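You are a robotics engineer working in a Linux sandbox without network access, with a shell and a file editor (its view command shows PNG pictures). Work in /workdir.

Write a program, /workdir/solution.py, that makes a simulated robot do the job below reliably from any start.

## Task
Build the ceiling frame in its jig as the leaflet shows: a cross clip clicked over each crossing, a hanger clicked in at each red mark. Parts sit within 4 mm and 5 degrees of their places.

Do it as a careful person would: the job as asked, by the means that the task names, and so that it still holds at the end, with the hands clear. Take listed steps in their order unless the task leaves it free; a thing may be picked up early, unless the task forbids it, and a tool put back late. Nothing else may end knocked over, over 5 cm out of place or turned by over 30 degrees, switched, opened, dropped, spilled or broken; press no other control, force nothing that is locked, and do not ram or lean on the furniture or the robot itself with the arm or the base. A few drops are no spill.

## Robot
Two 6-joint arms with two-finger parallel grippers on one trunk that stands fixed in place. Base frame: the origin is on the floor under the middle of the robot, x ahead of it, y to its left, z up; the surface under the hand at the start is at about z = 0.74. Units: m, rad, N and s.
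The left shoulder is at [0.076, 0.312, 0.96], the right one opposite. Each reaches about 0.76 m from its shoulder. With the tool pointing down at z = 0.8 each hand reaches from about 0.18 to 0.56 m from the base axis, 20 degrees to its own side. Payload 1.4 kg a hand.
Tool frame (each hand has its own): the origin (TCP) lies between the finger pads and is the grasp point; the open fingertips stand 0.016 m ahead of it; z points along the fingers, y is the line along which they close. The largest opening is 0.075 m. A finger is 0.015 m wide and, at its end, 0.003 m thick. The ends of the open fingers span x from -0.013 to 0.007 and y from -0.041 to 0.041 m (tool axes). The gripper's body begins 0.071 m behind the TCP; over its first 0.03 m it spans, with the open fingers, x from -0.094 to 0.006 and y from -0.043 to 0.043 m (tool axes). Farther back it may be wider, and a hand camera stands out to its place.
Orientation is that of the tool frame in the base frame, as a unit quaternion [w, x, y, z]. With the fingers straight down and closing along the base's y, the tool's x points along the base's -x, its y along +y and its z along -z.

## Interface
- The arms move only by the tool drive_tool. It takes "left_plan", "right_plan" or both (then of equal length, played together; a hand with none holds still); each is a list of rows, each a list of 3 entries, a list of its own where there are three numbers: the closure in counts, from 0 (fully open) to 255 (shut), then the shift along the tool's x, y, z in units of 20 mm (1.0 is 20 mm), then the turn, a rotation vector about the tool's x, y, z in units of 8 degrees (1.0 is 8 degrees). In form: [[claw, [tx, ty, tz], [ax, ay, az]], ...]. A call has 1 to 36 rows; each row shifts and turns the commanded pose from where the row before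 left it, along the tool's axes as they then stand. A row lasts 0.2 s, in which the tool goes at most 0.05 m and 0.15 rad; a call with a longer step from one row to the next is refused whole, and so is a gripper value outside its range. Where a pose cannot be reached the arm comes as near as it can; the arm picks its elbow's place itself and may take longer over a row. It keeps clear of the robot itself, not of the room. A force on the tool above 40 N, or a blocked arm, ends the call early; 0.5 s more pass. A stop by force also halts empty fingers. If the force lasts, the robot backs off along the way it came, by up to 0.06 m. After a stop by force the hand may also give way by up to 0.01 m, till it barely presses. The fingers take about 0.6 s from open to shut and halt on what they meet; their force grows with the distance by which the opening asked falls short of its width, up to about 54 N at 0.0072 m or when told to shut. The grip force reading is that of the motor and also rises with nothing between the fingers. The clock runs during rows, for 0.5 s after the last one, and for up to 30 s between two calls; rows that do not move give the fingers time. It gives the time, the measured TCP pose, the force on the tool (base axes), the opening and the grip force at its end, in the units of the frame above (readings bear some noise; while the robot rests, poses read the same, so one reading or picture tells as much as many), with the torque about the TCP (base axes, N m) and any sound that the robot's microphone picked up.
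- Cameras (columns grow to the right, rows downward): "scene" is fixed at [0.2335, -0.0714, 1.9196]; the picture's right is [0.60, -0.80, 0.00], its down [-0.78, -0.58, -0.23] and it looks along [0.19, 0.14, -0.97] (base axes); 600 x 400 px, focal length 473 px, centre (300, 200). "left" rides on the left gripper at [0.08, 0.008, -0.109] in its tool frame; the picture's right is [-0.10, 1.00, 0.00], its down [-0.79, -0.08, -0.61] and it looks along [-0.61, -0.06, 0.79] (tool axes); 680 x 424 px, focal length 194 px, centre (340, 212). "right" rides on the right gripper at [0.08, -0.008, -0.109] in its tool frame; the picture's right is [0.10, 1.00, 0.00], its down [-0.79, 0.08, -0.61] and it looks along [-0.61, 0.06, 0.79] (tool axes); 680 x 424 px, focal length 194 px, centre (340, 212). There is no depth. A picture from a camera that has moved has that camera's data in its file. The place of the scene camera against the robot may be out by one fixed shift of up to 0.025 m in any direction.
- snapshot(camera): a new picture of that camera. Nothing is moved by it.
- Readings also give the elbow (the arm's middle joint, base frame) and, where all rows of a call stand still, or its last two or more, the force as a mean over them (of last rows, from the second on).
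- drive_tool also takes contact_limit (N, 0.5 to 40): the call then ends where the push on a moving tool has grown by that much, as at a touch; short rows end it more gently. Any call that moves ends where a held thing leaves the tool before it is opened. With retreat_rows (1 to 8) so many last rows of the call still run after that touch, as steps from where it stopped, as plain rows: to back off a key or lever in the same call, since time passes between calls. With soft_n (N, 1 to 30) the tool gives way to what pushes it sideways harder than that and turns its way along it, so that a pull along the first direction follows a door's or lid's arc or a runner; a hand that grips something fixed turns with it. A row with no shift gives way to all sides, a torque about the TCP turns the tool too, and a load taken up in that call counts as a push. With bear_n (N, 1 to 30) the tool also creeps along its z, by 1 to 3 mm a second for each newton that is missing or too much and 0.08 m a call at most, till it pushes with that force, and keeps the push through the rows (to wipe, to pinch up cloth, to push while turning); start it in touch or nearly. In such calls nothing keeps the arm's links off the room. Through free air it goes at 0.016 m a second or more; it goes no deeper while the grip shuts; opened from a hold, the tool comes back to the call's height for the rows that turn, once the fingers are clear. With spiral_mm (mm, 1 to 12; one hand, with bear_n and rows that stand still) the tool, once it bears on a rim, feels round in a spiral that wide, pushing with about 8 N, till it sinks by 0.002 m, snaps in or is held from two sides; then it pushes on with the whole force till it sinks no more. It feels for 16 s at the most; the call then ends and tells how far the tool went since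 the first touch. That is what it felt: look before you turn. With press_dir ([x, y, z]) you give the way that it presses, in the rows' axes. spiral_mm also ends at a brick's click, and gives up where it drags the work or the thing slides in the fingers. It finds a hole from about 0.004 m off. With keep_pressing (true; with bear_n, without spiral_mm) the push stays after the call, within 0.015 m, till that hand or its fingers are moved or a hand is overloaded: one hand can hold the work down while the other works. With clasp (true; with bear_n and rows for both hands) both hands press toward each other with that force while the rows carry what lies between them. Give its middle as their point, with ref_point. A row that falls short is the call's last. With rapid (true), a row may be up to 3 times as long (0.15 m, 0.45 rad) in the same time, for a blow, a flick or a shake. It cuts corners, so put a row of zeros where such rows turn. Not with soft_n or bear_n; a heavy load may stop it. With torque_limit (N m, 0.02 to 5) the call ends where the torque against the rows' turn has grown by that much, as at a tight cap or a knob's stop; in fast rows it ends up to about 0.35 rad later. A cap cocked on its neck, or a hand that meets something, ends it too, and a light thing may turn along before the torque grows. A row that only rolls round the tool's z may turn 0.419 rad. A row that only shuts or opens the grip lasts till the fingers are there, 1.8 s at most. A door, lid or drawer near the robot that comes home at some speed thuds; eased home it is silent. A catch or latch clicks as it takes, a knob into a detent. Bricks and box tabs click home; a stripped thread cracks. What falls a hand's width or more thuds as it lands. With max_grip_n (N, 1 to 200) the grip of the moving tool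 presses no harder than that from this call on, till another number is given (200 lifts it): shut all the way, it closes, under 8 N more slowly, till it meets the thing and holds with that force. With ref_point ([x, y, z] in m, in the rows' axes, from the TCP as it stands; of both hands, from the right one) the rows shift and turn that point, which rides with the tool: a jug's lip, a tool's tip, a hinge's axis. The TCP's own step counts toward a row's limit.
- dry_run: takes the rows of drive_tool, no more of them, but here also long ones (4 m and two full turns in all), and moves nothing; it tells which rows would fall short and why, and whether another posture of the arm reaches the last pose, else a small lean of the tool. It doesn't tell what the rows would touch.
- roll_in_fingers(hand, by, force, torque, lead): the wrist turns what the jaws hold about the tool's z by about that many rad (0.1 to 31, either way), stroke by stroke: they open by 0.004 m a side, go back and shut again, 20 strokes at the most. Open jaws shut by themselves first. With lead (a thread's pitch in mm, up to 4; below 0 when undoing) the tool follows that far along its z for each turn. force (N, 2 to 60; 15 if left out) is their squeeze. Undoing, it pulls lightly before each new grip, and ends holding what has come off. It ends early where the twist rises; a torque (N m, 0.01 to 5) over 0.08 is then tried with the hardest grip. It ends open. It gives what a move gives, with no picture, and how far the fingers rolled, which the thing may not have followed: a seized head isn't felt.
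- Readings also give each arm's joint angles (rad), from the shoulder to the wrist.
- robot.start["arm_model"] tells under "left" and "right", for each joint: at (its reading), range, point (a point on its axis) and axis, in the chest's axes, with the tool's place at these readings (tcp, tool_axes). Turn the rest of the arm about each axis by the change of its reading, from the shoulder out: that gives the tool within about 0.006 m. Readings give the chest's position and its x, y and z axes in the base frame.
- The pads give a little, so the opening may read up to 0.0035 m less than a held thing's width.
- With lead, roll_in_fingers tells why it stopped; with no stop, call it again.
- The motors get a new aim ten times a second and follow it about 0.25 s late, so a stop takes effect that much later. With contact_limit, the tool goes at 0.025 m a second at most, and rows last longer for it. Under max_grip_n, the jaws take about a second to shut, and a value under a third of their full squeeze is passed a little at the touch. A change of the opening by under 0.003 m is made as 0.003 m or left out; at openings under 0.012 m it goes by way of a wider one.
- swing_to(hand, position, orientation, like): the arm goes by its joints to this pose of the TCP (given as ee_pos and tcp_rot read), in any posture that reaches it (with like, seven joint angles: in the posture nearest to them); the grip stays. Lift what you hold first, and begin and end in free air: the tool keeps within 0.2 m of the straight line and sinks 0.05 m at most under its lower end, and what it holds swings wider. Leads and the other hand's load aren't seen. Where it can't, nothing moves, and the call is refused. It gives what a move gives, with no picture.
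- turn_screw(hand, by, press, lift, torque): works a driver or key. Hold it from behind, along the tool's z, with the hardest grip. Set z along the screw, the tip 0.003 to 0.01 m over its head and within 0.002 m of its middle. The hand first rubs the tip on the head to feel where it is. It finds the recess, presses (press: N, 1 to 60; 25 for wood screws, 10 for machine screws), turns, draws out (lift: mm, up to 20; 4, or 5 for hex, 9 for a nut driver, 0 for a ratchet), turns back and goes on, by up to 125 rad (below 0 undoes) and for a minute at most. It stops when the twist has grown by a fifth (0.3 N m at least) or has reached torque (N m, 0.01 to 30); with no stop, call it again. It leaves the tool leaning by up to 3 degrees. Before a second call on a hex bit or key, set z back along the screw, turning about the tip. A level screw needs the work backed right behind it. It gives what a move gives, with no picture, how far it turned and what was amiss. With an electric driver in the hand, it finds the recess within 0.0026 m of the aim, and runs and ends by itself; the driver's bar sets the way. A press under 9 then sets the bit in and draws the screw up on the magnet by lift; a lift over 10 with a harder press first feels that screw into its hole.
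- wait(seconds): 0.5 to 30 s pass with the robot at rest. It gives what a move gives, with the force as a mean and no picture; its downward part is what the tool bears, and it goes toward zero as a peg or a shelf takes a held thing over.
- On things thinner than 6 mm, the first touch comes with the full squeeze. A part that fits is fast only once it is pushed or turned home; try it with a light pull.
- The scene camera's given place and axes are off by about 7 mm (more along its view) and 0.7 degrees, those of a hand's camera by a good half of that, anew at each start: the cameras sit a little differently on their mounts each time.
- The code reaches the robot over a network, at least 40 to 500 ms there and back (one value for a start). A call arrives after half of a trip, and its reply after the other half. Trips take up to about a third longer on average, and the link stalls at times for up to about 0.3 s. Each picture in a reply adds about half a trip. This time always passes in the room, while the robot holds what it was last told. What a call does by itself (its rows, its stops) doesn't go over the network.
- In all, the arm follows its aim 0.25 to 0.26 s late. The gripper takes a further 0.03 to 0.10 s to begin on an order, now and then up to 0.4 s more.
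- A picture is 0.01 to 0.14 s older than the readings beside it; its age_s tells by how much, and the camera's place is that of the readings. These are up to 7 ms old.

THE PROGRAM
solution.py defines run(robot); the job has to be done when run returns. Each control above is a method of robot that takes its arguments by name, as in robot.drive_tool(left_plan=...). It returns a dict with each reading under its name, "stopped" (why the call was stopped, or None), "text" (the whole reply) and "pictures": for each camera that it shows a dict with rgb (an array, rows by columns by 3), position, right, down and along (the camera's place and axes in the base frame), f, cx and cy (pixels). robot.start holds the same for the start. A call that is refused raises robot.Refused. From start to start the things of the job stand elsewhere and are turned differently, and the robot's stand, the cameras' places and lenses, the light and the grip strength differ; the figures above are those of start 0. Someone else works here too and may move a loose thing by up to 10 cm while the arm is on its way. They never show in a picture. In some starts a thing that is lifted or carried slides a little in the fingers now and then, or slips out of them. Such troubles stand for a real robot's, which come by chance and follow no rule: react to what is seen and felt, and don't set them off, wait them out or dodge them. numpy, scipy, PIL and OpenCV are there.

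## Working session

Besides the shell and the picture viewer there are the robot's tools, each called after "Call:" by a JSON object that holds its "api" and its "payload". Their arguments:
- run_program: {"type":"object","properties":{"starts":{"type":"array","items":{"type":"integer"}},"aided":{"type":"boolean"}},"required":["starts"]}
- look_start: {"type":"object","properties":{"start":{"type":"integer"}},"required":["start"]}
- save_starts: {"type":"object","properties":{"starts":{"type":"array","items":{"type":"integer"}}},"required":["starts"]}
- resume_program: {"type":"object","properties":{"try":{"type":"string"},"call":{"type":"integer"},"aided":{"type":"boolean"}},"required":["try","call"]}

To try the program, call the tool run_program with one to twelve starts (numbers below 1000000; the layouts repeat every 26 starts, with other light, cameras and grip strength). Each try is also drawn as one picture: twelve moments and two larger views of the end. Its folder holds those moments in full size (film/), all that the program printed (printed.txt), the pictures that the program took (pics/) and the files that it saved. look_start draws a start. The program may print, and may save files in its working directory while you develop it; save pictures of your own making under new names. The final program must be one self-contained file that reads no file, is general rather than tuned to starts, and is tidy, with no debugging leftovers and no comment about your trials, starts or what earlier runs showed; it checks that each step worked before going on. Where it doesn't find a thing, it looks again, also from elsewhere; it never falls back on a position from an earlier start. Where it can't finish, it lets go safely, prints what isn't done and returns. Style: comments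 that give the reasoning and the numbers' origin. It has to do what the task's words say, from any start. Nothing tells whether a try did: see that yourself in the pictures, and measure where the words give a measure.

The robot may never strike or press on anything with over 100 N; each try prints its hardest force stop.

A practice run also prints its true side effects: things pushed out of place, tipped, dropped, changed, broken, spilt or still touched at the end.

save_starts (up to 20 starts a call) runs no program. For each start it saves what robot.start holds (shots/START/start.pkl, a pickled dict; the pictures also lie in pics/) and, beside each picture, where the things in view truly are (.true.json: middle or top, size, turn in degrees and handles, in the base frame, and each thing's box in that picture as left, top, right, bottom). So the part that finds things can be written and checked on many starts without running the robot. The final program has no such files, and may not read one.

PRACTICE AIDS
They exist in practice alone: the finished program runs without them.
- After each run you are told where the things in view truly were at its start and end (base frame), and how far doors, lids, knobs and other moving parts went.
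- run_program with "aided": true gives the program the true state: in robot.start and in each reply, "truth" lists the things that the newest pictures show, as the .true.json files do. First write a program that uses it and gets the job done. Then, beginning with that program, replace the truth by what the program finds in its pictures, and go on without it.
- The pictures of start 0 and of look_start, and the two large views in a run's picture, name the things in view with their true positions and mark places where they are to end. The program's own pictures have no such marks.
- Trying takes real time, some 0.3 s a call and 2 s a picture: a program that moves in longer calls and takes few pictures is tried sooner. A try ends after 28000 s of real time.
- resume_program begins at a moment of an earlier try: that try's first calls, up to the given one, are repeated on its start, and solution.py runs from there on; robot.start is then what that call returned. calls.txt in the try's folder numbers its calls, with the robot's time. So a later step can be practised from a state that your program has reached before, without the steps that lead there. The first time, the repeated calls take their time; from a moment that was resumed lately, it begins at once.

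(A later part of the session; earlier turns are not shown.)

```bash
cd /workdir; cat src/c_vision.py src/d_arm.py
```

```text
# ---------------------------------------------------------------------------------------------
# Vision: a known shape is laid over the edges in a picture.
# ---------------------------------------------------------------------------------------------

class Picture:
    """A hand camera's picture, with the best known pose of the camera and the tool."""
    BINS = 12                     # edge directions that are told apart

    def __init__(self, shot, tool, mount, opening):
        self.rgb, self.f = shot["rgb"], shot["f"]
        self.centre = np.array([shot["cx"], shot["cy"]]) - 0.5
        self.size = np.array(self.rgb.shape[1::-1])
        self.tool, self.mount, self.opening = tool, mount, opening
        # Logarithms make an edge equally strong in light and in shade.
        g = np.log(self.rgb.astype(np.float32) + 20)
        self.lab = cv2.GaussianBlur(np.dstack([
            g.mean(2), 2 * (g[..., 0] - g[..., 2]), 2 * g[..., 1] - g[..., 0] - g[..., 2]]), (0, 0), 0.7)
        self.body = cv2.fillPoly(np.zeros(self.rgb.shape[:2], np.uint8), [BODY_OUTLINE], 1) > 0
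        self.edge_distance = self.measure_edges()

    @property
    def camera(self):
        return self.tool @ self.mount

    def measure_edges(self):
        """For each direction, every pixel's distance from the nearest edge that runs that way."""
        gx, gy = (cv2.Sobel(self.lab, cv2.CV_32F, i, 1 - i, scale=1 / 8) for i in (1, 0))
        xx, yy, xy = (gx * gx).sum(2), (gy * gy).sum(2), (gx * gy).sum(2)
        angle = 0.5 * np.arctan2(2 * xy, xx - yy)
        strength = np.sqrt((xx + yy + np.hypot(xx - yy, 2 * xy)) / 2)
        # Most pixels lie on plain surfaces, so a low percentile tells the camera's grain.
        self.faint = max(0.025, 3 * float(np.percentile(strength, 30)))
        dx, dy = ((1000 * strength * f(angle)).astype(np.int16) for f in (np.cos, np.sin))
        edge = cv2.Canny(dx, dy, 1000 * self.faint, 1500 * self.faint, L2gradient=True) > 0
        maps = []
        for k in range(self.BINS):
            fits = edge & (np.abs(np.sin(angle - k * math.pi / self.BINS)) < math.sin(15 * DEG))
            maps.append(cv2.distanceTransform((~fits).astype(np.uint8), cv2.DIST_L2, 3))
        return np.array(maps)

    def project(self, P):
        """Pixels of world points, and whether they are in the frame and beside the gripper's body."""
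        Q = carry(inv(self.camera), P)
        uv = self.centre + self.f * Q[..., :2] / np.maximum(Q[..., 2:], 1e-3)
        inside = (Q[..., 2] > 0.02) & (uv > 4).all(-1) & (uv < self.size - 5).all(-1)
        u, v = np.moveaxis(np.clip(np.rint(uv), 0, self.size - 1).astype(int), -1, 0)
        return uv, inside & ~self.body[v, u]

    def behind_fingers(self, P):
        eye, P = self.mount[:3, 3], carry(inv(self.tool), P)
        hidden = np.zeros(len(P), bool)
        for side in (1, -1):
            flip, pad = np.array([1, side, 1]), np.array([0, self.opening / 2, 0])
            start, ray = eye * flip - pad, (P - eye) * flip
            for planes in FINGER_PLANES:
                rate = ray @ planes[:, :3].T + 1e-12
                t = -(planes[:, :3] @ start + planes[:, 3]) / rate
                enter = np.where(rate < 0, t, 0).max(1)
                hidden |= enter < np.minimum(np.where(rate > 0, t, 1).min(1), 1)
        return hidden

    def shows(self, P, bodies):
        """Which world points are in view; bodies are (shape, pose) pairs that may hide them."""
        seen = self.project(P)[1]
        seen[seen] = ~self.behind_fingers(P[seen])
        for shape, T in bodies:
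            back = inv(T)
            seen[seen] = ~shape.hides((back @ self.camera)[:3, 3], carry(back, P[seen]))
        return seen

    def rate(self, P, D, poses, tolerance):
        """Quick match (0 to 1) of edge points P with directions D, for a whole stack of poses."""
        out = []
        for chunk in np.array_split((inv(self.camera) @ poses).astype(np.float32), 1 + len(poses) // 2000):
            x, y, z = np.moveaxis(chunk[:, :3, :3] @ P.T.astype(np.float32) + chunk[:, :3, 3:], 1, 0)
            a, b, c = np.moveaxis(chunk[:, :3, :3] @ D.T.astype(np.float32), 1, 0)
            z = np.maximum(z, 1e-3)
            u, v = (np.rint(self.f * w / z + o).astype(np.int32) for w, o in zip((x, y), self.centre))
            k = np.rint(np.arctan2(x * c - a * z, b * z - y * c) * (self.BINS / math.pi)).astype(np.int32)
            inside = (u >= 0) & (v >= 0) & (u < self.size[0]) & (v < self.size[1])
            d = self.edge_distance[k % self.BINS, v * inside, u * inside]
            out.append(np.where(inside, 1 / (1 + (d / tolerance) ** 2) ** 2, 0.2).mean(1))
        return np.concatenate(out)

    def offsets(self, P, D, window):
        """For world edge points: how many pixels beside each the picture has an edge, how far that
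        can be trusted, how well it matches, and how the offset changes as the point moves."""
        R = self.camera[:3, :3]
        Q, D = carry(inv(self.camera), P), D @ R
        ray = Q[:, :2] / Q[:, 2:]
        along = D[:, :2] - ray * D[:, 2:]
        along /= norm(along)[:, None] + 1e-12
        normal = along[:, ::-1] * (-1, 1)
        slope = np.c_[normal, -(normal * ray).sum(1)] * (self.f / Q[:, 2:]) @ R.T
        reach = max(3, round(2.5 * window))
        steps = np.arange(-reach - 1, reach + 1.1, 0.5)
        line = (self.centre + self.f * ray)[:, None] + steps[:, None] * normal[:, None]
        colour = sum(cv2.remap(self.lab, (line + o * along[:, None]).astype(np.float32), None,
                               cv2.INTER_LINEAR, borderMode=cv2.BORDER_REPLICATE) for o in (-1.2, 0, 1.2))
        g = norm(colour[:, 2:] - colour[:, :-2]) / 3
        before, here, after = g[:, :-2], g[:, 1:-1], g[:, 2:]
        peak = (here >= before) & (here > after)
        place = steps[2:-2] + peak * 0.25 * (before - after) / np.minimum(before - 2 * here + after, -1e-9)
        weight = peak * here ** 2 / (here ** 2 + 0.04 ** 2) * np.exp(-0.5 * (place / window) ** 2)
        total = weight.sum(1)
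        return (weight * place).sum(1) / (total + 1e-9), total / (total + 0.15), weight.max(1), slope


class Match:
    """A fitted pose. score: share of the visible edges that are there; seen: share of all edges
    that are visible; odd: distance from the expected pose in standard deviations."""

    def __init__(self, T, score=0.0, seen=0.0, odd=0.0, covariance=None):
        self.pose, self.score, self.seen, self.odd, self.covariance = T, score, seen, odd, covariance


def visible_edges(pic, shape, T, others):
    if isinstance(shape, Fingers):
        return shape.points, shape.directions
    seen = pic.shows(carry(T, shape.points), [(shape, T), *others])
    return shape.points[seen], shape.directions[seen]


def refine(pic, shape, T, expected, doubt, others, windows=(2.5, 1.5, 1.0)):
    """Gauss-Newton fit of a pose to the edges near it; doubt is the spread() about expected."""
    prior = np.linalg.inv(doubt)
    for window in windows:
        P, D = visible_edges(pic, shape, T, others)
        if len(P) < 20:
            return Match(T)
        for _ in range(3):
            arm = P @ T[:3, :3].T
            offset, trust, quality, slope = pic.offsets(arm + T[:3, 3], D @ T[:3, :3].T, window)
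            J = np.c_[slope, np.cross(arm, slope)]
            H = J.T @ (J * trust[:, None]) + prior
            T = nudge(T, np.linalg.solve(H, J.T @ (trust * offset) + prior @ gap(expected, T)))
    off = gap(T, expected)
    return Match(T, quality.mean(), len(P) / len(shape.points), math.sqrt(off @ prior @ off), np.linalg.inv(H))


def locate(pic, shape, expected, doubt, others=(), tries=1500, keep=4):
    """Finds a shape near its expected pose. Thin parts have many parallel edges, and a fit locks
    on the wrong one as readily as on the right one, so it starts from the best of many guesses."""
    P, D = visible_edges(pic, shape, expected, others)
    if len(P) < 20:
        return Match(expected)
    some = RNG.permutation(len(P))[:150]
    scale = np.linalg.cholesky(doubt).T
    guesses = RNG.normal(size=(tries, 6)) * 1.3
    for tolerance, scatter in ((5, 0.4), (3, 0.15), (2, 0)):
        rating = pic.rate(P[some], D[some], nudge(expected, guesses @ scale), tolerance)
        guesses = guesses[np.argsort(0.002 * norm(guesses) ** 2 - rating)]
        if scatter:
            guesses = np.repeat(guesses[:tries // 25], 15, 0)
            guesses += RNG.normal(size=guesses.shape) * scatter
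    starts, outlines = [expected], [pic.project(carry(expected, P[some]))[0]]
    for T in nudge(expected, guesses[:200] @ scale):
        outline = pic.project(carry(T, P[some]))[0]
        if len(starts) <= keep and norm(np.array(outlines) - outline).mean(1).min() > 2:
            starts.append(T)
            outlines.append(outline)
    matches = [refine(pic, shape, T, expected, doubt, others) for T in starts]
    return max(matches, key=lambda m: m.score - 0.002 * m.odd ** 2)


def distinct(poses, rating, count, apart, turned):
    """The best-rated poses that differ from each other by a distance or by an angle."""
    chosen = []
    for T in poses[np.argsort(-rating)[:60 * count]]:
        if all(norm(T[:3, 3] - S[:3, 3]) > apart or np.trace(T[:3, :3].T @ S[:3, :3]) < 1 + 2 * math.cos(turned)
               for S in chosen):
            chosen.append(T)
            if len(chosen) == count:
                break
    return chosen


def grid(xs, ys, yaws, z=TABLE):
    x, y, yaw = (a.ravel() for a in np.meshgrid(xs, ys, yaws))
    return pose(np.c_[x, y, np.full_like(x, z)], about(2, yaw))


def find_jig(pic):
    """The jig, seen by an arm whose readings may still be out by 10 mm and 6 degrees."""
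    places = grid(np.arange(0.26, 0.58, 0.008), np.arange(-0.2, 0.28, 0.008), np.arange(-18, 19, 3) * DEG)
    tops = np.nonzero(JIG.points[:, 2] > 20 * MM)[0]
    some = RNG.permutation(tops)[:120]
    rating = pic.rate(JIG.points[some], JIG.directions[some], places, 5)
    matches = []
    for T in distinct(places, rating, 8, 0.02, 5 * DEG):
        # The error of tilt turns the jig about the point of the table that the camera looks at.
        for _ in range(2):
            match = locate(pic, JIG, T, spread(6, 2), keep=2)
            T = match.pose
        matches.append(match)
    return max(matches, key=lambda m: m.score * min(1, m.seen / 0.3))


# ---------------------------------------------------------------------------------------------
# An arm. Lengths and limits are those of robot.start["arm_model"]. The joints are counted as
# azimuth, shoulder, elbow, wrist pitch, wrist yaw (0 when straight) and roll.
# ---------------------------------------------------------------------------------------------

UPPER, FORE, FORE_OFFSET, WRIST = 0.264, 0.245, 0.06, 0.0739
TCP_FROM_WRIST = np.array([0.044, 0, 0.1664])
LOWEST = np.array([-2.2, -1.0, 0.3, -1.536, -1.536, -2.06])   # below 0.3 the elbow is straight
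HIGHEST = np.array([2.2, 2.06, 3.05, 1.536, 1.536, 2.06])
# Room kept to the limits: for the readings' error, and at the elbow for control near full reach.
RESERVE = np.array([0, 0.1, 0.3, 0.12, 0.12, 0.12])


def chain(q):
    """Tool pose, and a point and the axis of each joint, from the foot of the shoulder."""
    q = np.moveaxis(np.asarray(q, float), -1, 0)
    base = about(2, q[0])
    upper, fore, link = (base @ about(1, a) for a in np.cumsum(q[1:4], 0))
    shoulder = base[..., 0] * 0.02
    elbow = shoulder + upper[..., 2] * UPPER
    bend = elbow + fore[..., 2] * FORE - fore[..., 0] * FORE_OFFSET
    wrist = bend + link[..., 2] * WRIST
    R = link @ about(0, q[4]) @ about(2, q[5])
    points = np.stack([0 * shoulder, shoulder, elbow, bend, wrist, wrist], -2)
    axes = np.stack([base[..., 2], *[base[..., 1]] * 3, link[..., 0], R[..., 2]], -2)
    return pose(wrist + R @ TCP_FROM_WRIST, R), points, axes


def unchain(T):
    """Joint angles (elbow up) for tool poses. Out of reach, the elbow comes out straight."""
    R = T[..., :3, :3]
    wrist = T[..., :3, 3] - R @ TCP_FROM_WRIST
    azimuth = np.arctan2(wrist[..., 1], wrist[..., 0])
    A = about(2, -azimuth) @ R
    lean = np.arctan2(A[..., 0, 2], A[..., 2, 2]) % (2 * math.pi)
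    yaw = -np.arcsin(np.clip(A[..., 1, 2], -1, 1))
    roll = np.arctan2(A[..., 1, 0], A[..., 1, 1])
    r = norm(wrist[..., :2]) - 0.02 - WRIST * np.sin(lean)
    z = wrist[..., 2] - WRIST * np.cos(lean)
    fore = math.hypot(FORE, FORE_OFFSET)
    fold = np.arccos(np.clip((r * r + z * z - UPPER ** 2 - fore ** 2) / (2 * UPPER * fore), -1, 1))
    shoulder = np.arctan2(r, z) - np.arctan2(fore * np.sin(fold), UPPER + fore * np.cos(fold))
    elbow = fold + math.atan2(FORE_OFFSET, FORE)
    return np.stack([azimuth, shoulder, elbow, lean - shoulder - elbow, yaw, roll], -1)


def within_limits(q, reserve=1.0):
    return ((q > LOWEST + reserve * RESERVE) & (q < HIGHEST - reserve * RESERVE)).all(-1)


class Arm:
    """Moves one hand and knows where it truly is.

    The readings are out by some degrees. Every sight of the jig tells the true pose of the hand,
    and a model of the errors is fitted to these: a shift of the arm's foot, an offset and a sag
    at each joint, and an offset of the tool."""
    PRIOR = np.r_[np.array([15, 15, 2]) * MM, np.full(6, 2.5 * DEG), np.array([0.01, 3, 3, 5, 5, 5]) * DEG,
                  np.full(3, 1 * MM), np.full(3, 0.3 * DEG)]
    FLOOR = spread(0.8, 0.2)      # what the model does not explain

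    def __init__(self, link, hand):
        self.link, self.hand = link, hand
        self.side = 1 if hand == "left" else -1
        self.foot = np.array([0.06, 0.3 * self.side, 0.96])
        # The camera's place on the hand as the task gives it, until the fingers tell it better.
        axes = np.array([[-0.0974 * self.side, -0.7873, -0.6089], [0.9952, -0.077 * self.side, -0.0597 * self.side],
                         [0, -0.6118, 0.791]])
        self.mount = pose((0.08, 0.008 * self.side, -0.1095), rot(rotvec(axes)))
        self.errors, self.errors_doubt = np.zeros(len(self.PRIOR)), np.diag(self.PRIOR ** 2)
        self.sightings = []
        self.claw = 0

    # -- readings --

    def reading(self, name):
        return self.link.state[f"{self.hand}_{name}"]

    @property
    def opening(self):
        return self.reading("opening")

    @property
    def read_joints(self):
        w, x, y, z = self.reading("tcp_rot")
        return unchain(pose(self.reading("ee_pos") - self.foot, Rotation.from_quat([x, y, z, w]).as_matrix()))

    @property
    def joints(self):
        return self.read_joints + self.bend(self.read_joints, self.errors)

    @property
    def tool(self):
        return self.forward(self.joints)

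    # -- the model --

    @staticmethod
    def bend(q, errors):
        """True minus read joint angles. The sag goes with the lever that the hand's weight has."""
        T, points, axes = chain(q)
        weight = T[..., None, :3, 3] + (T[..., :3, :3] @ (-0.03, 0, -0.11))[..., None, :]
        return errors[3:9] + errors[9:15] * (np.cross(weight - points, -UP) * axes).sum(-1)

    def forward(self, q, errors=None):
        errors = self.errors if errors is None else errors
        return pose(self.foot + errors[:3]) @ chain(q)[0] @ nudge(np.eye(4), errors[15:])

    def backward(self, T):
        return unchain(pose(-self.foot - self.errors[:3]) @ T @ inv(nudge(np.eye(4), self.errors[15:])))

    def predict(self, read):
        """True tool poses for joint readings, and how they change with the model's numbers."""
        T, *moved = (self.forward(read + self.bend(read, e), e)
                     for e in [self.errors, *(self.errors + 1e-5 * np.eye(len(self.errors)))])
        return T, np.stack([gap(M, T) for M in moved], -1) / 1e-5

    def doubt(self, point):
        """How uncertain the present view of a thing at this point is."""
        T, J = self.predict(self.read_joints)
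        return levered(J @ self.errors_doubt @ J.T + self.FLOOR, point - T[:3, 3])

    def learn(self, true_tool, covariance):
        """Takes in a sighting of the present pose; it replaces an earlier one from much the same."""
        here = self.read_joints
        self.sightings = [s for s in self.sightings if np.abs(s[0] - here).max() > 0.12]
        self.sightings.append((here, true_tool, np.linalg.inv(np.linalg.cholesky(covariance + self.FLOOR))))
        read, seen, whiten = map(np.array, zip(*self.sightings))
        for turn in range(4):
            T, J = self.predict(read)
            miss, J = (whiten @ gap(seen, T)[..., None])[..., 0], whiten @ J
            trust = 1 / np.sqrt(1 + (norm(miss) / 6) ** 2) if turn else np.ones(len(miss))
            miss, J = (miss * trust[:, None]).ravel(), np.concatenate(J * trust[:, None, None])
            self.errors_doubt = np.linalg.inv(J.T @ J + np.diag(self.PRIOR ** -2))
            self.errors = self.errors + self.errors_doubt @ (J.T @ miss - self.errors / self.PRIOR ** 2)

    # -- moving --

    def send(self, rows, **options):
        """Plays rows (4 x 4 steps in the tool frame); gives the reason if they were cut short."""
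        rows = [[self.claw, (S[:3, 3] / 0.02).tolist(), (rotvec(S[:3, :3]) / (8 * DEG)).tolist()] for S in rows]
        for k in range(0, len(rows), 36):
            stopped = self.link.drive({f"{self.hand}_plan": rows[k:k + 36], **options})
            if stopped:
                return stopped
        return None

    def follow(self, path, stride=0.04, **options):
        """Goes along a finely spaced path of true joint angles that begins at the present ones."""
        read = path - self.bend(path - self.bend(path, self.errors), self.errors)
        T = chain(read)[0]
        steps = gap(T[1:], T[:-1])
        effort = np.maximum(norm(steps[:, :3]) / stride, norm(steps[:, 3:]) / 0.14)
        clock = np.r_[0, np.cumsum(np.maximum(effort, np.abs(np.diff(read, axis=0)).max(1) / 0.2) + 1e-9)]
        marks = np.linspace(0, clock[-1], math.ceil(clock[-1]) + 1)
        if len(marks) > 3:        # half-length rows at both ends soften the start and the stop
            marks = np.sort(np.r_[marks, marks[1] / 2, marks[-1] - marks[1] / 2])
        T = chain(np.stack([np.interp(marks, clock, joint) for joint in read.T], -1))[0]
        return self.send(inv(T[:-1]) @ T[1:], **options)

    def line(self, goal, stride=0.02, **options):
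        """Goes straight to a true tool pose."""
        return self.follow(self.backward(nudge(self.tool, np.outer(np.linspace(0, 1, 9), gap(goal, self.tool)))),
                           stride, **options)

    def settle(self, goal, tolerance=1 * MM, tries=4, **options):
        """The soft joints stop short; each further move adds what is still missing."""
        for _ in range(tries):
            miss = gap(goal, self.tool)
            if norm(miss[:3]) < tolerance and norm(miss[3:]) * 0.12 < tolerance:
                break
            stopped = self.line(goal, **options)
            if stopped:
                return stopped
        return None

    def set_opening(self, width, **options):
        self.claw = int(np.clip(round(255 * (1 - width / 0.075)), 0, 255))
        self.send([np.eye(4)], **options)

    def look(self):
        return Picture(self.link.snapshot(self.hand), self.tool, self.mount, self.opening)


class Link:
    """The robot's calls, with the latest readings and the sounds heard."""

    def __init__(self, robot):
        self.robot, self.state = robot, robot.start

    def drive(self, arguments):
        self.state = self.robot.drive_tool(**arguments)
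        return self.state["stopped"]

    def snapshot(self, camera):
        return self.robot.snapshot(camera=camera)["pictures"][camera]
```

```bash
cd /workdir; cat src/e_room.py src/f_plan.py
```

```text
# ---------------------------------------------------------------------------------------------
# Keeping clear: the hand is a cloud of balls, everything else is boxes.
# ---------------------------------------------------------------------------------------------

def finger_balls():
    """(x, y, z, radius) in mm, row by row up the finger; higher balls include a margin."""
    balls = []
    for z, back, front, radius in ((14.3, -2, 1, 1.5), (11, -6, 5, 1.5), (7, -10.5, 5, 1.5), (2, -14, 5, 1.8),
                                   (-4, -18, 4.5, 2.3), (-10, -22, 4, 3), (-17, -25, 3, 4),
                                   (-26, -30, 2, 6), (-38, -40, 0, 9), (-55, -65, -3, 14)):
        count = 1 + math.ceil((front - back) / max(6, 1.8 * radius))
        balls += [(x, radius, z, radius) for x in np.linspace(back, front, count)]
    return np.array(balls)


FINGER_BALLS = finger_balls()
BODY_BALLS = np.array([*[(x, y, -90, 23) for x in (-12, -44, -76) for y in (-38, 0, 38)],
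                       (-44, 0, -125, 40), (-44, 0, -166, 42),                    # motors
                       (83, 0, -112, 31), (45, 0, -125, 24), (10, 0, -130, 24)]) * MM  # camera, bracket


def room(P, radii, bodies, table=True):
    """For each row of balls, the least distance from the bodies and the table (up to 40 mm)."""
    free = np.minimum(P[..., 2] - TABLE - radii if table else np.full(P.shape[:-1], 1.0), 0.04)
    radii = np.broadcast_to(radii, free.shape)
    for shape, T in bodies:
        Q = carry(inv(T), P)
        near = np.maximum(shape.lo - Q, Q - shape.hi).max(-1) < radii + 0.04
        if near.any():
            free[near] = np.minimum(free[near], shape.distance(Q[near]) - radii[near])
    return free.min(-1)


def hand_room(arm, q, opening, bodies):
    """Clearance of hand, wrist and forearm at joint angles q (n x 6); opening may differ by row."""
    T, joints = arm.forward(q), chain(q)[1] + arm.foot
    fingers = on_fingers(FINGER_BALLS[:, :3], 0)
    fingers = fingers + np.multiply.outer(np.ones(len(q)) * opening / 2, np.sign(fingers) * (0, 1, 0))
    links = np.stack([joints[:, 3] + s * (joints[:, 2] - joints[:, 3]) for s in (0, 0.2, 0.4)], 1)
    P = np.concatenate([carry(T, fingers), carry(T, BODY_BALLS[:, :3]), links], 1)
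    return room(P, np.r_[np.tile(FINGER_BALLS[:, 3], 2) * MM, BODY_BALLS[:, 3], [0.045] * 3], bodies)


def find_route(arm, goal, bodies, load=None):
    """A path of joint angles to the goal angles that keeps 20 mm clear, except near its ends.

    load holds the points of a carried part, in the tool frame. The lowest route is preferred,
    so that a part that slips has not far to fall."""
    def clearance(q):
        free = hand_room(arm, q, arm.opening, bodies)
        return free if load is None else np.minimum(free, room(carry(arm.forward(q), load), 0, bodies))

    def lifted(q, height):
        T = arm.forward(q)
        above = arm.backward(raised(T, height))
        if within_limits(above, 0.5):
            return above
        return q - np.eye(6)[1] * height / max(0.3, norm(T[:2, 3] - arm.foot[:2]))

    start = arm.joints
    ends = clearance(np.array([start, goal])) - 2 * MM
    heights = sorted(((a, b) for a in (0, 0.03, 0.06, 0.1, 0.15) for b in (0, 0.03, 0.06, 0.1, 0.15)), key=sum)
    options = [[lifted(start, a), lifted(goal, b)] for a, b in heights]
    for k in range(150):
        via = lifted((start + goal) / 2, 0.12) + RNG.normal(size=6) * (0.1 + k / 300)
        options.append([lifted(start, RNG.uniform(0, 0.15)), via, lifted(goal, RNG.uniform(0, 0.15))])
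    for vias in options:
        corners = np.array([start, *vias, goal])
        path = np.concatenate([np.linspace(a, b, 1 + math.ceil(np.abs(b - a).max() / 0.03))[1:]
                               for a, b in zip(corners, corners[1:])] + [[goal]])
        path = np.concatenate([[start], path])
        way = np.r_[0, np.cumsum(norm(np.diff(arm.forward(path)[:, :3, 3], axis=0)))]
        need = np.minimum(0.02, np.minimum(ends[0] + 0.15 * way, ends[1] + 0.15 * (way[-1] - way)))
        if within_limits(corners[1:-1], -0.5).all() and all(
                (clearance(path[::k]) >= need[::k]).all() for k in (5, 1)):
            return path
    return None


# ---------------------------------------------------------------------------------------------
# Which hand takes which part how, and where it is set down in between if it needs a new grip.
# ---------------------------------------------------------------------------------------------

PAD = np.array([-1, 0, 7.5]) * MM  # the spot of the pads that is laid on a part, 8 mm from the tip
HOVER = 35 * MM                    # the hand comes straight down from this height
REGRIP = 1.5                       # cost of setting a part down, against that of awkward grips


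class Kind:
    """A sort of part: its shape, the ways to hold it and the ways it can lie on a flat top."""

    def __init__(self, shape, grips, rests, steepest):
        """grips: (closing axis, width, spot, cost); steepest: the tool's largest lean at the seat."""
        self.shape, self.steepest = shape, steepest * DEG
        found = [(about(axis, turn) @ tool_axes(yaw), spot, width, cost) for axis, width, spot, cost in grips
                 for yaw in ((90, -90), (0, 180))[axis] for turn in np.arange(0, 360, 7.5) * DEG]
        R, spots, widths, self.costs = map(np.array, zip(*found))
        self.grasps, self.widths = pose(spots * MM - R @ PAD, R), widths * MM   # tool in part frame
        self.rests = []
        for turn in rests:
            T = pose(-rot(np.multiply(turn, DEG)) @ shape.middle, rot(np.multiply(turn, DEG)))
            self.rests.append(raised(T, -carry(T, shape.points)[:, 2].min()))


def channel_kind(shape):
    grips = [(1, 47, (x, 0, 11.5), (x / 60) ** 2) for x in range(-80, 81, 20)]
    return Kind(shape, grips, [(0, 0, 0)], 45)


SHORTS, LONGS = channel_kind(SHORT), channel_kind(LONG)
CLIPS = Kind(CLIP, [(0, 52, (0, 0, 22), 0), (1, 36, (0, 0, 27.5), 0.2)],
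             [(0, 0, 0), (90, 0, 0), (0, 90, 0), (180, 0, 0)], 35)
# A hanger is held by its stem. Lying, it rests on the edge of its foot and on the stem's end.
HANGERS = Kind(HANGER, [(1, 12, (x, 0, z), abs(x) / 30 + (z - 55) ** 2 / 4000) for x in (-3, 0, 3) for z in range(45, 96, 10)]
               + [(0, 14, (0, y, z), abs(y) / 30 + (z - 55) ** 2 / 4000) for y in (-3, 0, 3) for z in range(45, 96, 10)],
               [(0, 0, 0), (0, 96, 0), (98, 0, 0)], 25)
HALF_TURN = pose(R=about(2, math.pi))   # every part looks the same after this


class Part:
    def __init__(self, kind, T):
        self.kind, self.pose = kind, T
        self.seat = None          # the seat that it has been put in

    @property
    def body(self):
        return self.kind.shape, self.pose


def lean(tools):
    return np.arccos(np.clip(-tools[..., 2, 2], -1, 1))


def strain(arm, tools, reserve=1.0):
    """How awkward tool poses are for an arm; infinite if it can't take them."""
    q = arm.backward(tools)
    cost = (lean(tools) / (60 * DEG)) ** 2 + 4 * np.maximum(1.0 - q[..., 2], 0) ** 2
    cost += np.maximum(np.abs(q[..., 5]) - 1.5, 0) + np.maximum(np.abs(q[..., 3:5]).max(-1) - 1.1, 0)
    return np.where(within_limits(q, reserve) & (lean(tools) < 100 * DEG), cost, np.inf)


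def grasp_costs(arm, kind, T, grasps, widths, bodies, reserve=1.0):
    """Costs of holding a part at T, given that the open hand must fit in and get away upward."""
    tools = T @ grasps
    cost = strain(arm, tools, reserve)
    for height in (0, HOVER, HOVER / 2):
        ok = np.isfinite(cost)
        if ok.any():
            q = arm.backward(raised(tools[ok], height))
            free = hand_room(arm, q, widths[ok] + 8 * MM, [(kind.shape, T), *bodies])
            fits = within_limits(q, reserve / 2) & (free > (2 * reserve - 1) * 1.5 * MM)
            cost[ok] += np.where(fits, np.maximum(1 - free / (3.5 * MM), 0) * 0.3, np.inf)
    return cost


class Planner:
    def __init__(self, arms, jig):
        self.arms, self.jig = arms, jig

    def seating(self, arm, kind, seats, grasps, widths, bodies, reserve=1.0):
        """For each grasp, the cost of the best seat and that seat's pose."""
        poses = np.array([S @ turn for S in seats for turn in (np.eye(4), HALF_TURN)])
        slant = lean(poses[:, None] @ grasps)
        cost = np.full(slant.shape, np.inf)
        for k, S in enumerate(poses):
            ok = slant[k] < kind.steepest + (1 - reserve) * 10 * DEG
            cost[k, ok] = grasp_costs(arm, kind, S, grasps[ok], widths[ok], bodies, reserve)
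        cost += (slant / kind.steepest) ** 2
        return cost.min(0), poses[cost.argmin(0)]

    def spots(self, kind, bodies, rests):
        """Free places to set a part down: on the table around the jig, or on its plate."""
        # The table's near edge lies 0.17 m before the jig's middle.
        places = self.jig @ grid(np.arange(-0.1, 0.27, 0.04), np.arange(-0.48, 0.49, 0.04), np.arange(0, 360, 30) * DEG, 0)
        local = (inv(self.jig) @ places)[:, :2, 3]
        places = raised(places, (np.abs(local) < JIG.hi[:2]).all(1)[:, None] * PLATE * MM)
        places = np.concatenate([places @ rest for rest in rests])
        P = carry(places, kind.shape.points[::max(1, len(kind.shape.points) // 60)])
        walls = [(RAILS if shape is JIG else shape, T) for shape, T in bodies]
        on_table = carry(inv(self.jig), P)[..., 0].min(1) > -0.15
        return places[on_table & (room(P, 0, walls, table=False) > 15 * MM)]

    def best_stopover(self, kind, holds, finishes, bodies):
        """The best place to set a part down, so that a new grip can take it to a seat.

        holds and finishes list (arm, grasps, widths, costs) for the way there and the way on.
        Gives the total cost, the place, and the indices of the hold and its grasp."""
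        places = self.spots(kind, bodies, kind.rests[:1])
        there, on = ([strain(arm, places[:, None] @ grasps) + costs for arm, grasps, _, costs in leg]
                     for leg in (holds, finishes))
        hope = sum(np.min([c.min(1, initial=np.inf) for c in leg], 0) for leg in (there, on))
        best = (np.inf, None, None, None)
        for k in np.argsort(hope)[:150]:
            if hope[k] >= best[0] - 0.1:
                break
            there, on = ([grasp_costs(arm, kind, places[k], grasps, widths, bodies) + costs
                          for arm, grasps, widths, costs in leg] for leg in (holds, finishes))
            hold = int(np.argmin([c.min(initial=np.inf) for c in there]))
            total = there[hold].min(initial=np.inf) + min(c.min(initial=np.inf) for c in on)
            if total < best[0]:
                best = (total, places[k], hold, there[hold].argmin())
        return best

    def finishes(self, kind, seats, bodies):
        """Per arm, the cost of seating a part with each of its grasps."""
        return [self.seating(arm, kind, seats, kind.grasps, kind.widths, bodies)[0] + kind.costs for arm in self.arms]

    def choose(self, parts, seats, bodies_without):
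        """The part to take next, with the arm and the index of the grasp; None if there is none."""
        kind = parts[0].kind
        finishes = self.finishes(kind, seats, bodies_without(*parts))
        starts = [(part, arm, finish, grasp_costs(arm, kind, part.pose, kind.grasps, kind.widths, bodies_without(part)))
                  for part in parts for arm, finish in zip(self.arms, finishes)]
        part, arm, finish, start = min(starts, key=lambda s: (s[2] + s[3]).min())
        best = ((finish + start).min(), part, arm, (finish + start).argmin())
        if best[0] > REGRIP + 1:
            for part, arm, _, start in sorted(starts, key=lambda s: s[3].min()):
                ok = np.nonzero(np.isfinite(start))[0]
                if not len(ok) or start.min() + REGRIP > best[0] - 1:
                    continue
                hold = (arm, kind.grasps[ok], kind.widths[ok], (start + kind.costs)[ok])
                total, _, _, grasp = self.best_stopover(kind, [hold], self.shortlist(kind, finishes), bodies_without(part))
                if total + REGRIP < best[0]:
                    best = (total + REGRIP, part, arm, ok[grasp])
        return best if np.isfinite(best[0]) else None

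    def shortlist(self, kind, finishes):
        picks = [np.argsort(cost)[:min(60, np.isfinite(cost).sum())] for cost in finishes]
        return [(arm, kind.grasps[k], kind.widths[k], cost[k]) for arm, cost, k in zip(self.arms, finishes, picks)]

    def destination(self, arm, kind, grasp, width, seats, bodies):
        """Where a part that is held with this grasp goes: its pose there, and whether that's a seat."""
        grasps, widths = grasp[None], np.array([width])
        (cost,), (seat,) = self.seating(arm, kind, seats, grasps, widths, bodies, reserve=0.5)
        if cost < REGRIP + 1:
            return seat, True
        onward = self.shortlist(kind, self.finishes(kind, seats, bodies))
        total, place, _, _ = self.best_stopover(kind, [(arm, grasps, widths, np.zeros(1))], onward, bodies)
        return (seat, True) if np.isfinite(cost) and cost < total + REGRIP else (place, False)


def seat_at(x, y, z, yaw):
    return pose(np.array([x, y, z]) * MM, about(2, yaw * DEG))


# The leaflet's steps 2 to 6, with the seats in the jig's frame. The far hangers go in first:
# standing, they would be in the hand's way.
STEPS = [(SHORTS, [seat_at(0, y, PLATE, 0) for y in (-PITCH, 0, PITCH)]),
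         (LONGS, [seat_at(x, 0, PLATE + 18, 90) for x in (-GAUGE, GAUGE)]),
         *[(CLIPS, [seat_at(x, y, PLATE + 36 - 28.8, 0) for y in (-PITCH, 0, PITCH)]) for x in (-GAUGE, GAUGE)],
         *[(HANGERS, [seat_at(x, y, PLATE + 19.3, 90) for y in (-MARK, MARK)]) for x in (GAUGE, -GAUGE)]]
```

```bash
cd /workdir; cat src/g_job.py dev/hooks.py dev/x1.py dev/util.py dev/view.py dev/t_plan.py dev/layouts.py
```

```text
# ---------------------------------------------------------------------------------------------
# The job
# ---------------------------------------------------------------------------------------------

class Trouble(Exception):
    """A step did not go as planned."""


class Job:
    def __init__(self, robot):
        self.link = Link(robot)
        self.arms = [Arm(self.link, hand) for hand in ("left", "right")]
        self.jig = self.leaflet = None
        self.parts = []
        self.held, self.grasp = None, None     # the part in a hand, and the tool's pose in its frame

    def bodies(self, *without):
        fixed = [(TRUNK, TRUNK_POSE), (JIG, self.jig), (LEAFLET, self.leaflet)]
        return [b for b in fixed if b[1] is not None] + [p.body for p in self.parts if p not in without]

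    # -- moving about --

    def travel(self, arm, goal):
        """Takes a hand, with what it holds, to a tool pose; the other hand makes way first."""
        for other in self.arms:
            if other is not arm and other.tool[1, 3] * other.side < 0.4:
                self.move(other, pose((0.24, 0.48 * other.side, 0.97), tool_axes(45 * other.side)))
        self.move(arm, goal)

    def move(self, arm, goal):
        load = None if self.held is None else carry(inv(self.grasp), self.held.kind.shape.points[::4])
        path = find_route(arm, arm.backward(goal), self.bodies(self.held), load)
        if path is None:
            raise Trouble("no free way for the hand")
        stopped = arm.follow(path)
        if stopped:
            raise Trouble(stopped)

    # -- seeing --

    def calibrate_camera(self, arm):
        """The fingers' outline tells how the camera sits on its hand."""
        pic = Picture(self.link.snapshot(arm.hand), np.eye(4), arm.mount, arm.opening)
        doubt = levered(spread((2.5, 2.5, 4.5), 0.25, arm.mount[:3, :3]), -arm.mount[:3, 3])
        match = locate(pic, Fingers(arm.opening), np.eye(4), doubt, tries=4000)
        if match.score > 0.75:
            arm.mount = inv(match.pose) @ arm.mount
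        return match.score > 0.75

    def sight_jig(self, arm, pic):
        """Fits the jig and corrects the picture's pose by it. False if too little of it shows."""
        others = [p.body for p in self.parts]
        match = locate(pic, JIG, self.jig, arm.doubt(self.jig[:3, 3]), others, 1000 if len(arm.sightings) > 3 else 6000)
        if match.score < 0.62 or match.seen < 0.06:
            return False
        true_tool = self.jig @ inv(match.pose) @ pic.tool
        arm.learn(true_tool, levered(match.covariance, pic.tool[:3, 3] - match.pose[:3, 3]))
        pic.tool = true_tool
        return True

    def sight_held(self, arm, pic, slip_mm, slip_deg):
        """Fits the held part. The pads fix it across them; along them it may have slipped."""
        part = self.held
        expected = pic.tool @ inv(self.grasp)
        doubt = spread((slip_mm, 0.5, slip_mm), (0.7, slip_deg, 0.7), pic.tool[:3, :3])
        doubt = levered(doubt, expected[:3, 3] - carry(pic.tool, PAD[None])[0]) + spread(0.1, 0.05)
        match = locate(pic, part.kind.shape, expected, doubt, self.bodies(part))
        if match.score > 0.5:
            part.pose, self.grasp = match.pose, inv(match.pose) @ pic.tool
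        return match

    def sight_part(self, arm, pic, part, moved_mm, turned_deg):
        T = part.pose
        doubt = arm.doubt(T[:3, 3]) + spread((moved_mm, moved_mm, 0.7), (0.3, 0.3, turned_deg))
        match = locate(pic, part.kind.shape, T, doubt, self.bodies(part))
        if match.score > 0.5:
            part.pose = match.pose
        return match

    def survey_views(self, arm):
        for azimuth, reach, height, pitch, turn in (
                (-40, 0.30, 0.93, 0, 0), (-45, 0.44, 0.90, 15, 25), (-40, 0.34, 0.88, 0, -60), (-20, 0.48, 0.92, 20, 0),
                (-5, 0.30, 0.93, 0, 0), (10, 0.48, 0.92, 20, 0), (40, 0.46, 0.92, 15, 0), (35, 0.30, 0.93, 0, 0)):
            p = arm.foot + about(2, azimuth * arm.side * DEG)[:, 0] * reach
            yield pose((p[0], p[1], height), tool_axes((azimuth + turn) * arm.side, pitch))

    def survey(self):
        pictures = []
        for arm in self.arms:
            arm.set_opening(0.075)
            self.calibrate_camera(arm)
            for view in self.survey_views(arm):
                self.travel(arm, view)
                pic = arm.look()
                if self.jig is None:
                    match = find_jig(pic)
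                    x, y, _ = match.pose[:3, 3]
                    self.jig = pose((x, y, TABLE), about(2, rotvec(match.pose[:3, :3])[2]))
                self.sight_jig(arm, pic)
                pictures.append((arm, arm.read_joints, pic))
        return pictures

    # -- handling --

    def best_opening(self, arm, part, tool, width):
        """The opening that leaves most room between the part and its neighbours."""
        openings = np.minimum(width + np.array([24, 20, 16, 12, 8]) * MM, 0.075)
        q = np.tile(arm.backward(raised(tool, 3 * MM)), (len(openings), 1))
        return openings[np.argmax(np.round(hand_room(arm, q, openings, self.bodies()) / MM))]

    def pick(self, arm, part, grasp, width):
        arm.set_opening(self.best_opening(arm, part, part.pose @ grasp, width))
        self.travel(arm, raised(part.pose @ grasp, HOVER))
        self.sight_part(arm, arm.look(), part, 6, 3)
        arm.settle(raised(part.pose @ grasp, 20 * MM), 1.5 * MM)
        self.sight_part(arm, arm.look(), part, 1, 1)
        arm.line(raised(part.pose @ grasp, 3 * MM), contact_limit=12)
        arm.settle(part.pose @ grasp, 1 * MM, 3)
        arm.set_opening(0)
        self.held, self.grasp = part, inv(part.pose) @ arm.tool
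        arm.line(raised(arm.tool, HOVER))
        part.pose = arm.tool @ inv(self.grasp)
        return self.sight_held(arm, arm.look(), 2, 3)

    def release(self, arm):
        part, width = self.held, arm.opening
        part.pose = arm.tool @ inv(self.grasp)
        arm.set_opening(self.best_opening(arm, part, arm.tool, width))
        self.held = None
        arm.line(raised(arm.tool, HOVER))

    def put_down(self, arm, place):
        self.travel(arm, raised(place @ self.grasp, 20 * MM))
        self.held.pose = arm.tool @ inv(self.grasp)
        self.sight_held(arm, arm.look(), 2, 3)
        arm.settle(raised(place @ self.grasp, 6 * MM), 2 * MM, 2)
        arm.line(raised(place @ self.grasp, -3 * MM), 0.005)
        part = self.held
        self.release(arm)
        part.pose = place
        self.sight_part(arm, arm.look(), part, 3, 3)

    def aim(self, arm, seat, height, tolerance, tries):
        """Brings the held part over its seat, by sight. Gives the error that is left."""
        part = self.held
        for k in range(tries):
            pic = arm.look()
            part.pose = pic.tool @ inv(self.grasp)
            self.sight_jig(arm, pic)
            self.sight_held(arm, pic, 1 if k else 2, 1.5 if k else 3)
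            miss = gap(raised(seat, height), part.pose)
            corners = part.kind.shape.points[part.kind.shape.points[:, 2] < 2 * MM]
            off = carry(raised(seat, height), corners) - carry(part.pose, corners)
            print(f"  aim {np.round(miss[:3] / MM, 1)} {np.round(miss[3:] / DEG, 1)} worst {np.round(np.abs(off).max(0) / MM, 1)}")  #DEV
            if np.abs(off[:, :2]).max() < tolerance and np.abs(off[:, 2]).max() < 2 * MM:
                break
            goal = nudge(arm.tool, gap(raised(seat, height) @ self.grasp, pic.tool))
            arm.settle(goal, max(tolerance, 0.6 * MM), 3)
        return miss

# ================= development hooks =================
import os as _os, sys as _sys, pickle as _pk, time as _time, json as _json
np.set_printoptions(precision=2,suppress=True,linewidth=170)
_START=int(_os.getcwd().split('start')[-1].split('_')[0].split('-')[0]) if 'start' in _os.getcwd() else -1
_KINDS={'s':SHORTS,'l':LONGS,'c':CLIPS,'h':HANGERS}
class Spy:
    def __init__(s,robot,n0=0):
        s.r=robot; s.start=robot.start; s.n=n0; s.f=open('log.pkl','wb'); s.t0=_time.time(); s.last=robot.start
    def rec(s,*a): _pk.dump(a,s.f); s.f.flush()
    def __getattr__(s,name):
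        fn=getattr(s.r,name)
        def call(**kw):
            o=fn(**kw); s.n+=1
            if name!='snapshot': s.last=o
            s.rec('call',s.n,name,kw,{k:v for k,v in o.items() if k!='pictures'})
            if name!='snapshot':
                extra=[l for l in o.get('text','').split('\n') if not l.startswith(('t:','left_','right_','chest','left joints','right joints','truth'))]
                if extra: print('   [%d]'%s.n,' | '.join(extra)[:400])
            return o
        return call
SPY=None;_PICS=[0]
_look=Arm.look
def _look2(self):
    pic=_look(self); _PICS[0]+=1; pic.id=SPY.n
    SPY.rec('pic',pic.id,self.hand,cv2.imencode('.png',pic.rgb)[1],pic.tool,pic.mount,pic.opening,self.read_joints); return pic
Arm.look=_look2
_locate=locate
QUIET=[False]
def locate(pic,shape,expected,doubt,others=(),*a,**k):
    m=_locate(pic,shape,expected,doubt,others,*a,**k)
    if SPY and hasattr(pic,'id'):
        SPY.rec('fit',pic.id,shape.name,pic.tool,expected,doubt,[(s.name,T) for s,T in others],m.pose,m.score,m.seen,m.odd)
        e=gap(m.pose,expected)
        if not QUIET[0]: print('   #%d %s sc %.2f seen %.2f odd %.1f'%(pic.id,shape.name,m.score,m.seen,m.odd),np.round(e[:3]*1000,1),np.round(e[3:]/DEG,1))
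    return m
def checkpoint(job,tag):
    st=dict(n=SPY.n,jig=job.jig,leaflet=job.leaflet,parts=[dict(p.__dict__,kind=p.kind.shape.name[0]) for p in job.parts],grasp=job.grasp,
            held=job.parts.index(job.held) if job.held else None,arms=[{k:v for k,v in a.__dict__.items() if k!='link'} for a in job.arms],
            extra={k:v for k,v in job.__dict__.items() if k not in('link','arms','jig','leaflet','parts','held','grasp','planner')})
    _pk.dump(st,open('ck%d.pkl'%SPY.n,'wb')); print('== call %d t %.0f real %.0f: %s'%(SPY.n,SPY.last['t'],_time.time()-SPY.t0,tag),flush=True)
def restore(job,path):
    st=_pk.load(open(path,'rb')); job.jig,job.leaflet,job.grasp=st['jig'],st['leaflet'],st['grasp']; job.parts=[]
    for d in st['parts']:
        p=Part(_KINDS[d['kind']],d['pose']); p.__dict__.update(d,kind=p.kind); job.parts.append(p)
    job.held=None if st['held'] is None else job.parts[st['held']]
    for a,d in zip(job.arms,st['arms']): a.__dict__.update(d)
    job.__dict__.update(st['extra']); SPY.n=st['n']
def dev_job(robot,ck=None):
    global SPY
    SPY=Spy(robot); job=Job(SPY)
    if ck: restore(job,'/workdir/runs/'+ck)
    return job
def true_things(i):
    th={}
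    for c in('scene','left','right'):
        for t in _json.load(open(f'/workdir/shots/{i%26}/pics/000_{c}.true.json'))['things']: th[(t['name'],tuple(t['centre']))]=t
    out=[]
    for t in th.values():
        if t['name']=='leaflet': continue
        R=about(2,t['yaw']*DEG)
        if t['tilt']>45: R=R@about(1,t['tilt']*DEG)
        out.append(Part({'s':SHORTS,'l':LONGS,'g':CLIPS,'c':HANGERS}[t['name'][0]],pose(np.array(t['centre'])-R[:,2]*t['size'][2]/2,R)))
    return out
def status(job,arm,seat,tag):
    e=gap(arm.tool@inv(job.grasp),seat)
    print('  ',tag,'[%d] part-seat'%SPY.n,np.round(e[:3]*1000,1),np.round(e[3:]/DEG,1),'F',arm.reading('force'),'op',arm.opening,'gf',arm.reading('gripper_force'))
def run(robot):
    job=dev_job(robot); job.survey()
    # shift the truth into the program's frame
    J0=pose((0.385,0.075,TABLE)); job.parts=true_things(_START)
    for p in job.parts: p.pose=job.jig@inv(J0)@p.pose
    job.leaflet=job.jig@pose((0.28,0,0))@LEAFLET_ON_FOOT
    print(job.jig[:3,3],[a.errors[:3]*1000 for a in job.arms]); checkpoint(job,'surveyed')
    pl=Planner(job.arms,job.jig)
    for kind,seats in STEPS[:2]:
        seats=[job.jig@s for s in seats]
        while seats:
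            cost,p,a,g=pl.choose([p for p in job.parts if p.kind is kind and p.seat is None],seats,job.bodies)
            job.pick(a,p,kind.grasps[g],kind.widths[g]); print('opening',a.opening,a.reading('gripper_force'))
            seat,final=pl.destination(a,kind,job.grasp,kind.widths[g],seats,job.bodies(p))
            job.travel(a,raised(seat@job.grasp,0.025))
            job.aim(a,seat,0.014,0.6*MM,5); checkpoint(job,'aimed')
            status(job,a,seat,'aimed')
            for i in range(7):
                a.line(raised(a.tool,-0.003)); status(job,a,seat,'down')
            pic=a.look(); p.pose=pic.tool@inv(job.grasp); job.sight_jig(a,pic); job.sight_held(a,pic,1,2)
            e=gap(p.pose,seat); print('   seen',e[:3]*1000,e[3:]/DEG)
            job.release(a)
            pic=a.look(); job.sight_jig(a,pic); job.sight_part(a,pic,p,1,1); e=gap(p.pose,seat); print('   final',e[:3]*1000,e[3:]/DEG)
            p.seat=seat; seats=[s for s in seats if norm(s[:3,3]-seat[:3,3])>.01]; checkpoint(job,'placed')
import sys,pickle,time,json; sys.path.insert(0,'/workdir/dev')
from sol import *
from PIL import Image
np.set_printoptions(precision=2,suppress=True,linewidth=170)
def q2R(q): return Rotation.from_quat([q[1],q[2],q[3],q[0]]).as_matrix()
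def overlay(pic,bodies,scale=2,others=None):
    o=cv2.resize(pic.rgb,None,fx=scale,fy=scale,interpolation=cv2.INTER_CUBIC)
    for k,(sh,T) in enumerate(bodies):
        P,D=visible_edges(pic,sh,T,[b for j,b in enumerate(bodies) if j!=k and not isinstance(b[0],Fingers)])
        if len(P)==0: continue
        uv=pic.project(carry(T,P))[0]; q=pic.offsets(carry(T,P),D@T[:3,:3].T,1.0)[2]
        for u,g in zip((uv+.5)*scale-.5,q): cv2.circle(o,(int(u[0]*16),int(u[1]*16)),int(6*scale),(0,255,0) if g>.4 else (255,0,0),-1,cv2.LINE_AA,4)
    return np.ascontiguousarray(o[::-1,::-1])
def sheet(tiles,cols,name='v/a.png'):
    H=max(t.shape[0] for t in tiles);W=max(t.shape[1] for t in tiles)
    M=np.zeros((H*((len(tiles)+cols-1)//cols),W*cols,3),np.uint8)
    for k,t in enumerate(tiles): M[k//cols*H:k//cols*H+t.shape[0],k%cols*W:k%cols*W+t.shape[1]]=t
    Image.fromarray(M).save('/workdir/'+name)
def label(t,s):
    t=np.ascontiguousarray(t); cv2.putText(t,s,(3,14),0,.45,(0,0,0),3); cv2.putText(t,s,(3,14),0,.45,(255,255,0),1); return t
def things(i):
    th={}
    for c in('scene','left','right'):
        for t in json.load(open(f'/workdir/shots/{i}/pics/000_{c}.true.json'))['things']: th[(t['name'],tuple(t['centre']))]=t
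    return list(th.values())
KINDS={'s':SHORTS,'l':LONGS,'g':CLIPS,'c':HANGERS}
def truthpose(t):
    R=about(2,t['yaw']*DEG)
    if t['tilt']>45: R=R@about(1,t['tilt']*DEG)
    return pose(np.array(t['centre'])-R[:,2]*t['size'][2]/2,R)
def true_parts(i): return [Part(KINDS[t['name'][0]],truthpose(t)) for t in things(i%26) if t['name']!='leaflet']
def true_jig(i):
    o=pickle.load(open('/workdir/dev/jigs.pkl','rb')); p=o[i%26,'left'][2][:2,3]*.6+o[i%26,'right'][2][:2,3]*.4
    return pose((round((p[0]-.335)/.05)*.05+.335,round((p[1]-.025)/.05)*.05+.025,TABLE))
# view.py run id[:zoom] ...   overlays of logged fits
from util import *
import glob
SH={s.name:s for s in(JIG,SHORT,LONG,CLIP,HANGER,LEAFLET,TRUNK)}
def load(run):
    f=open(glob.glob('/workdir/runs/%s*/log.pkl'%run)[0],'rb');L=[]
    while True:
        try: L.append(pickle.load(f))
        except Exception: return L
def mkpic(r):
    p=Picture(dict(rgb=cv2.imdecode(r[3],1),f=194.,cx=340.,cy=212.),r[4],r[5],r[6]); p.hand=r[2]; p.q=r[7]; p.n=r[1]; return p
def render(L,n,scale,crop=None,raw=False):
    pic=mkpic([r for r in L if r[0]=='pic' and r[1]==n][0]); o=cv2.resize(pic.rgb,None,fx=scale,fy=scale,interpolation=cv2.INTER_CUBIC); txt=str(n)
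    for r in L:
        if r[0]=='fit' and r[1]==n and r[2] in SH and not raw:
            pic.tool=r[3]; sh=SH[r[2]]; T=r[7]; txt+=' %s %.2f'%(r[2][:4],r[8])
            P,D=visible_edges(pic,sh,T,[(SH[a],b) for a,b in r[6]])
            if len(P)==0: continue
            uv=pic.project(carry(T,P))[0]; q=pic.offsets(carry(T,P),D@T[:3,:3].T,1.0)[2]
            for u,g in zip((uv+.5)*scale-.5,q): cv2.circle(o,(int(u[0]*16),int(u[1]*16)),int(8+2*scale),(0,255,0) if g>.4 else (255,0,0),-1,cv2.LINE_AA,4)
    o=o[::-1,::-1]
    if crop: o=o[int(crop[1]*scale):int(crop[3]*scale),int(crop[0]*scale):int(crop[2]*scale)]
    return label(o,txt)
if __name__=='__main__':
    L=load(sys.argv[1]); tiles=[]; A=sys.argv[2:]; cols=1 if len(A)==1 else 2 if len(A)<=6 else 3; W=1500//cols if cols==1 else 1800//cols
    for a in A:
        n,*c=a.split(':'); raw=n.endswith('r'); n=int(n.rstrip('r'))
        crop=None if not c else (220,150,460,330) if c[0]=='z' else [int(v) for v in c[0].split(',')]
        tiles.append(render(L,n,W/(crop[2]-crop[0] if crop else 680),crop,raw))
    sheet(tiles,cols)
from util import *
import sol
class R: start={}
link=Link(R); arms=[Arm(link,h) for h in('left','right')]
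for i in (map(int,sys.argv[1:]) if len(sys.argv)>1 else range(26)):
    J=true_jig(i); parts=true_parts(i); t0=time.time()
    fixed=[(JIG,J),(TRUNK,TRUNK_POSE),(LEAFLET,J@pose((0.28,0,0))@LEAFLET_ON_FOOT)]
    bw=lambda *ps: fixed+[p.body for p in parts if p not in ps]
    pl=Planner(arms,J); out=[]
    for kind,seats in STEPS:
        seats=[J@s for s in seats]; n=0
        while seats and n<10:
            n+=1; loose=[p for p in parts if p.kind is kind and p.seat is None]
            c=pl.choose(loose,seats,bw) if loose else None
            if c is None:
                out.append('!!%s%s'%(kind.shape.name[:2],[np.round(p.pose[:2,3],2).tolist() for p in loose])); break
            cost,p,a,g=c; l0=lean(p.pose@kind.grasps[g])/DEG
            T,final=pl.destination(a,kind,kind.grasps[g],kind.widths[g],seats,bw(p))
            if T is None: out.append('!!dest'); break
            out.append('%s%s%d%s%d'%(kind.shape.name[0],a.hand[0].upper(),l0,'>' if final else '~',lean(T@kind.grasps[g])/DEG))
            p.pose=T
            if final: p.seat=T; seats=[s for s in seats if norm(s[:3,3]-T[:3,3])>.01]
    print(i,J[:2,3],len(parts),'%.0fs'%(time.time()-t0),len(out),' '.join(out),flush=True)
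import json,numpy as np,cv2
from PIL import Image
tiles=[]
for i in range(26):
    th={}
    for c in('scene','left','right'):
        for t in json.load(open(f'shots/{i}/pics/000_{c}.true.json'))['things']: th[(t['name'],tuple(t['centre']))]=t
    im=np.full((225,375,3),255,np.uint8)
    def P(x,y): return (int((0.8-y)*250),int((0.98-x)*250))
    for r in(0.49,0.57,0.65):
        for s,col in((1,(255,200,200)),(-1,(200,200,255))): cv2.circle(im,P(0.06,0.3*s),int(r*250),col,1)
    for t in th.values():
        a,b=t['size'][:2]
        if t['tilt']>45: a=t['size'][2]
        y=np.radians(t['yaw']);R=np.array([[np.cos(y),-np.sin(y)],[np.sin(y),np.cos(y)]])
        pts=np.array([P(*(np.array(t['centre'][:2])+R@[sa*a/2,sb*b/2])) for sa,sb in((1,1),(1,-1),(-1,-1),(-1,1))])
        col={'s':(0,120,0),'l':(200,0,0),'g':(200,150,0),'c':(0,0,200)}.get(t['name'][0],(0,0,0))
        cv2.polylines(im,[pts],True,col,1)
    cv2.putText(im,str(i),(3,15),0,.5,(0,0,0)); im[0]=0;im[:,0]=0
    tiles.append(im)
while len(tiles)%5: tiles.append(tiles[0]*0)
Image.fromarray(np.vstack([np.hstack(tiles[k:k+5]) for k in range(0,len(tiles),5)])).save('v/b.png')
```

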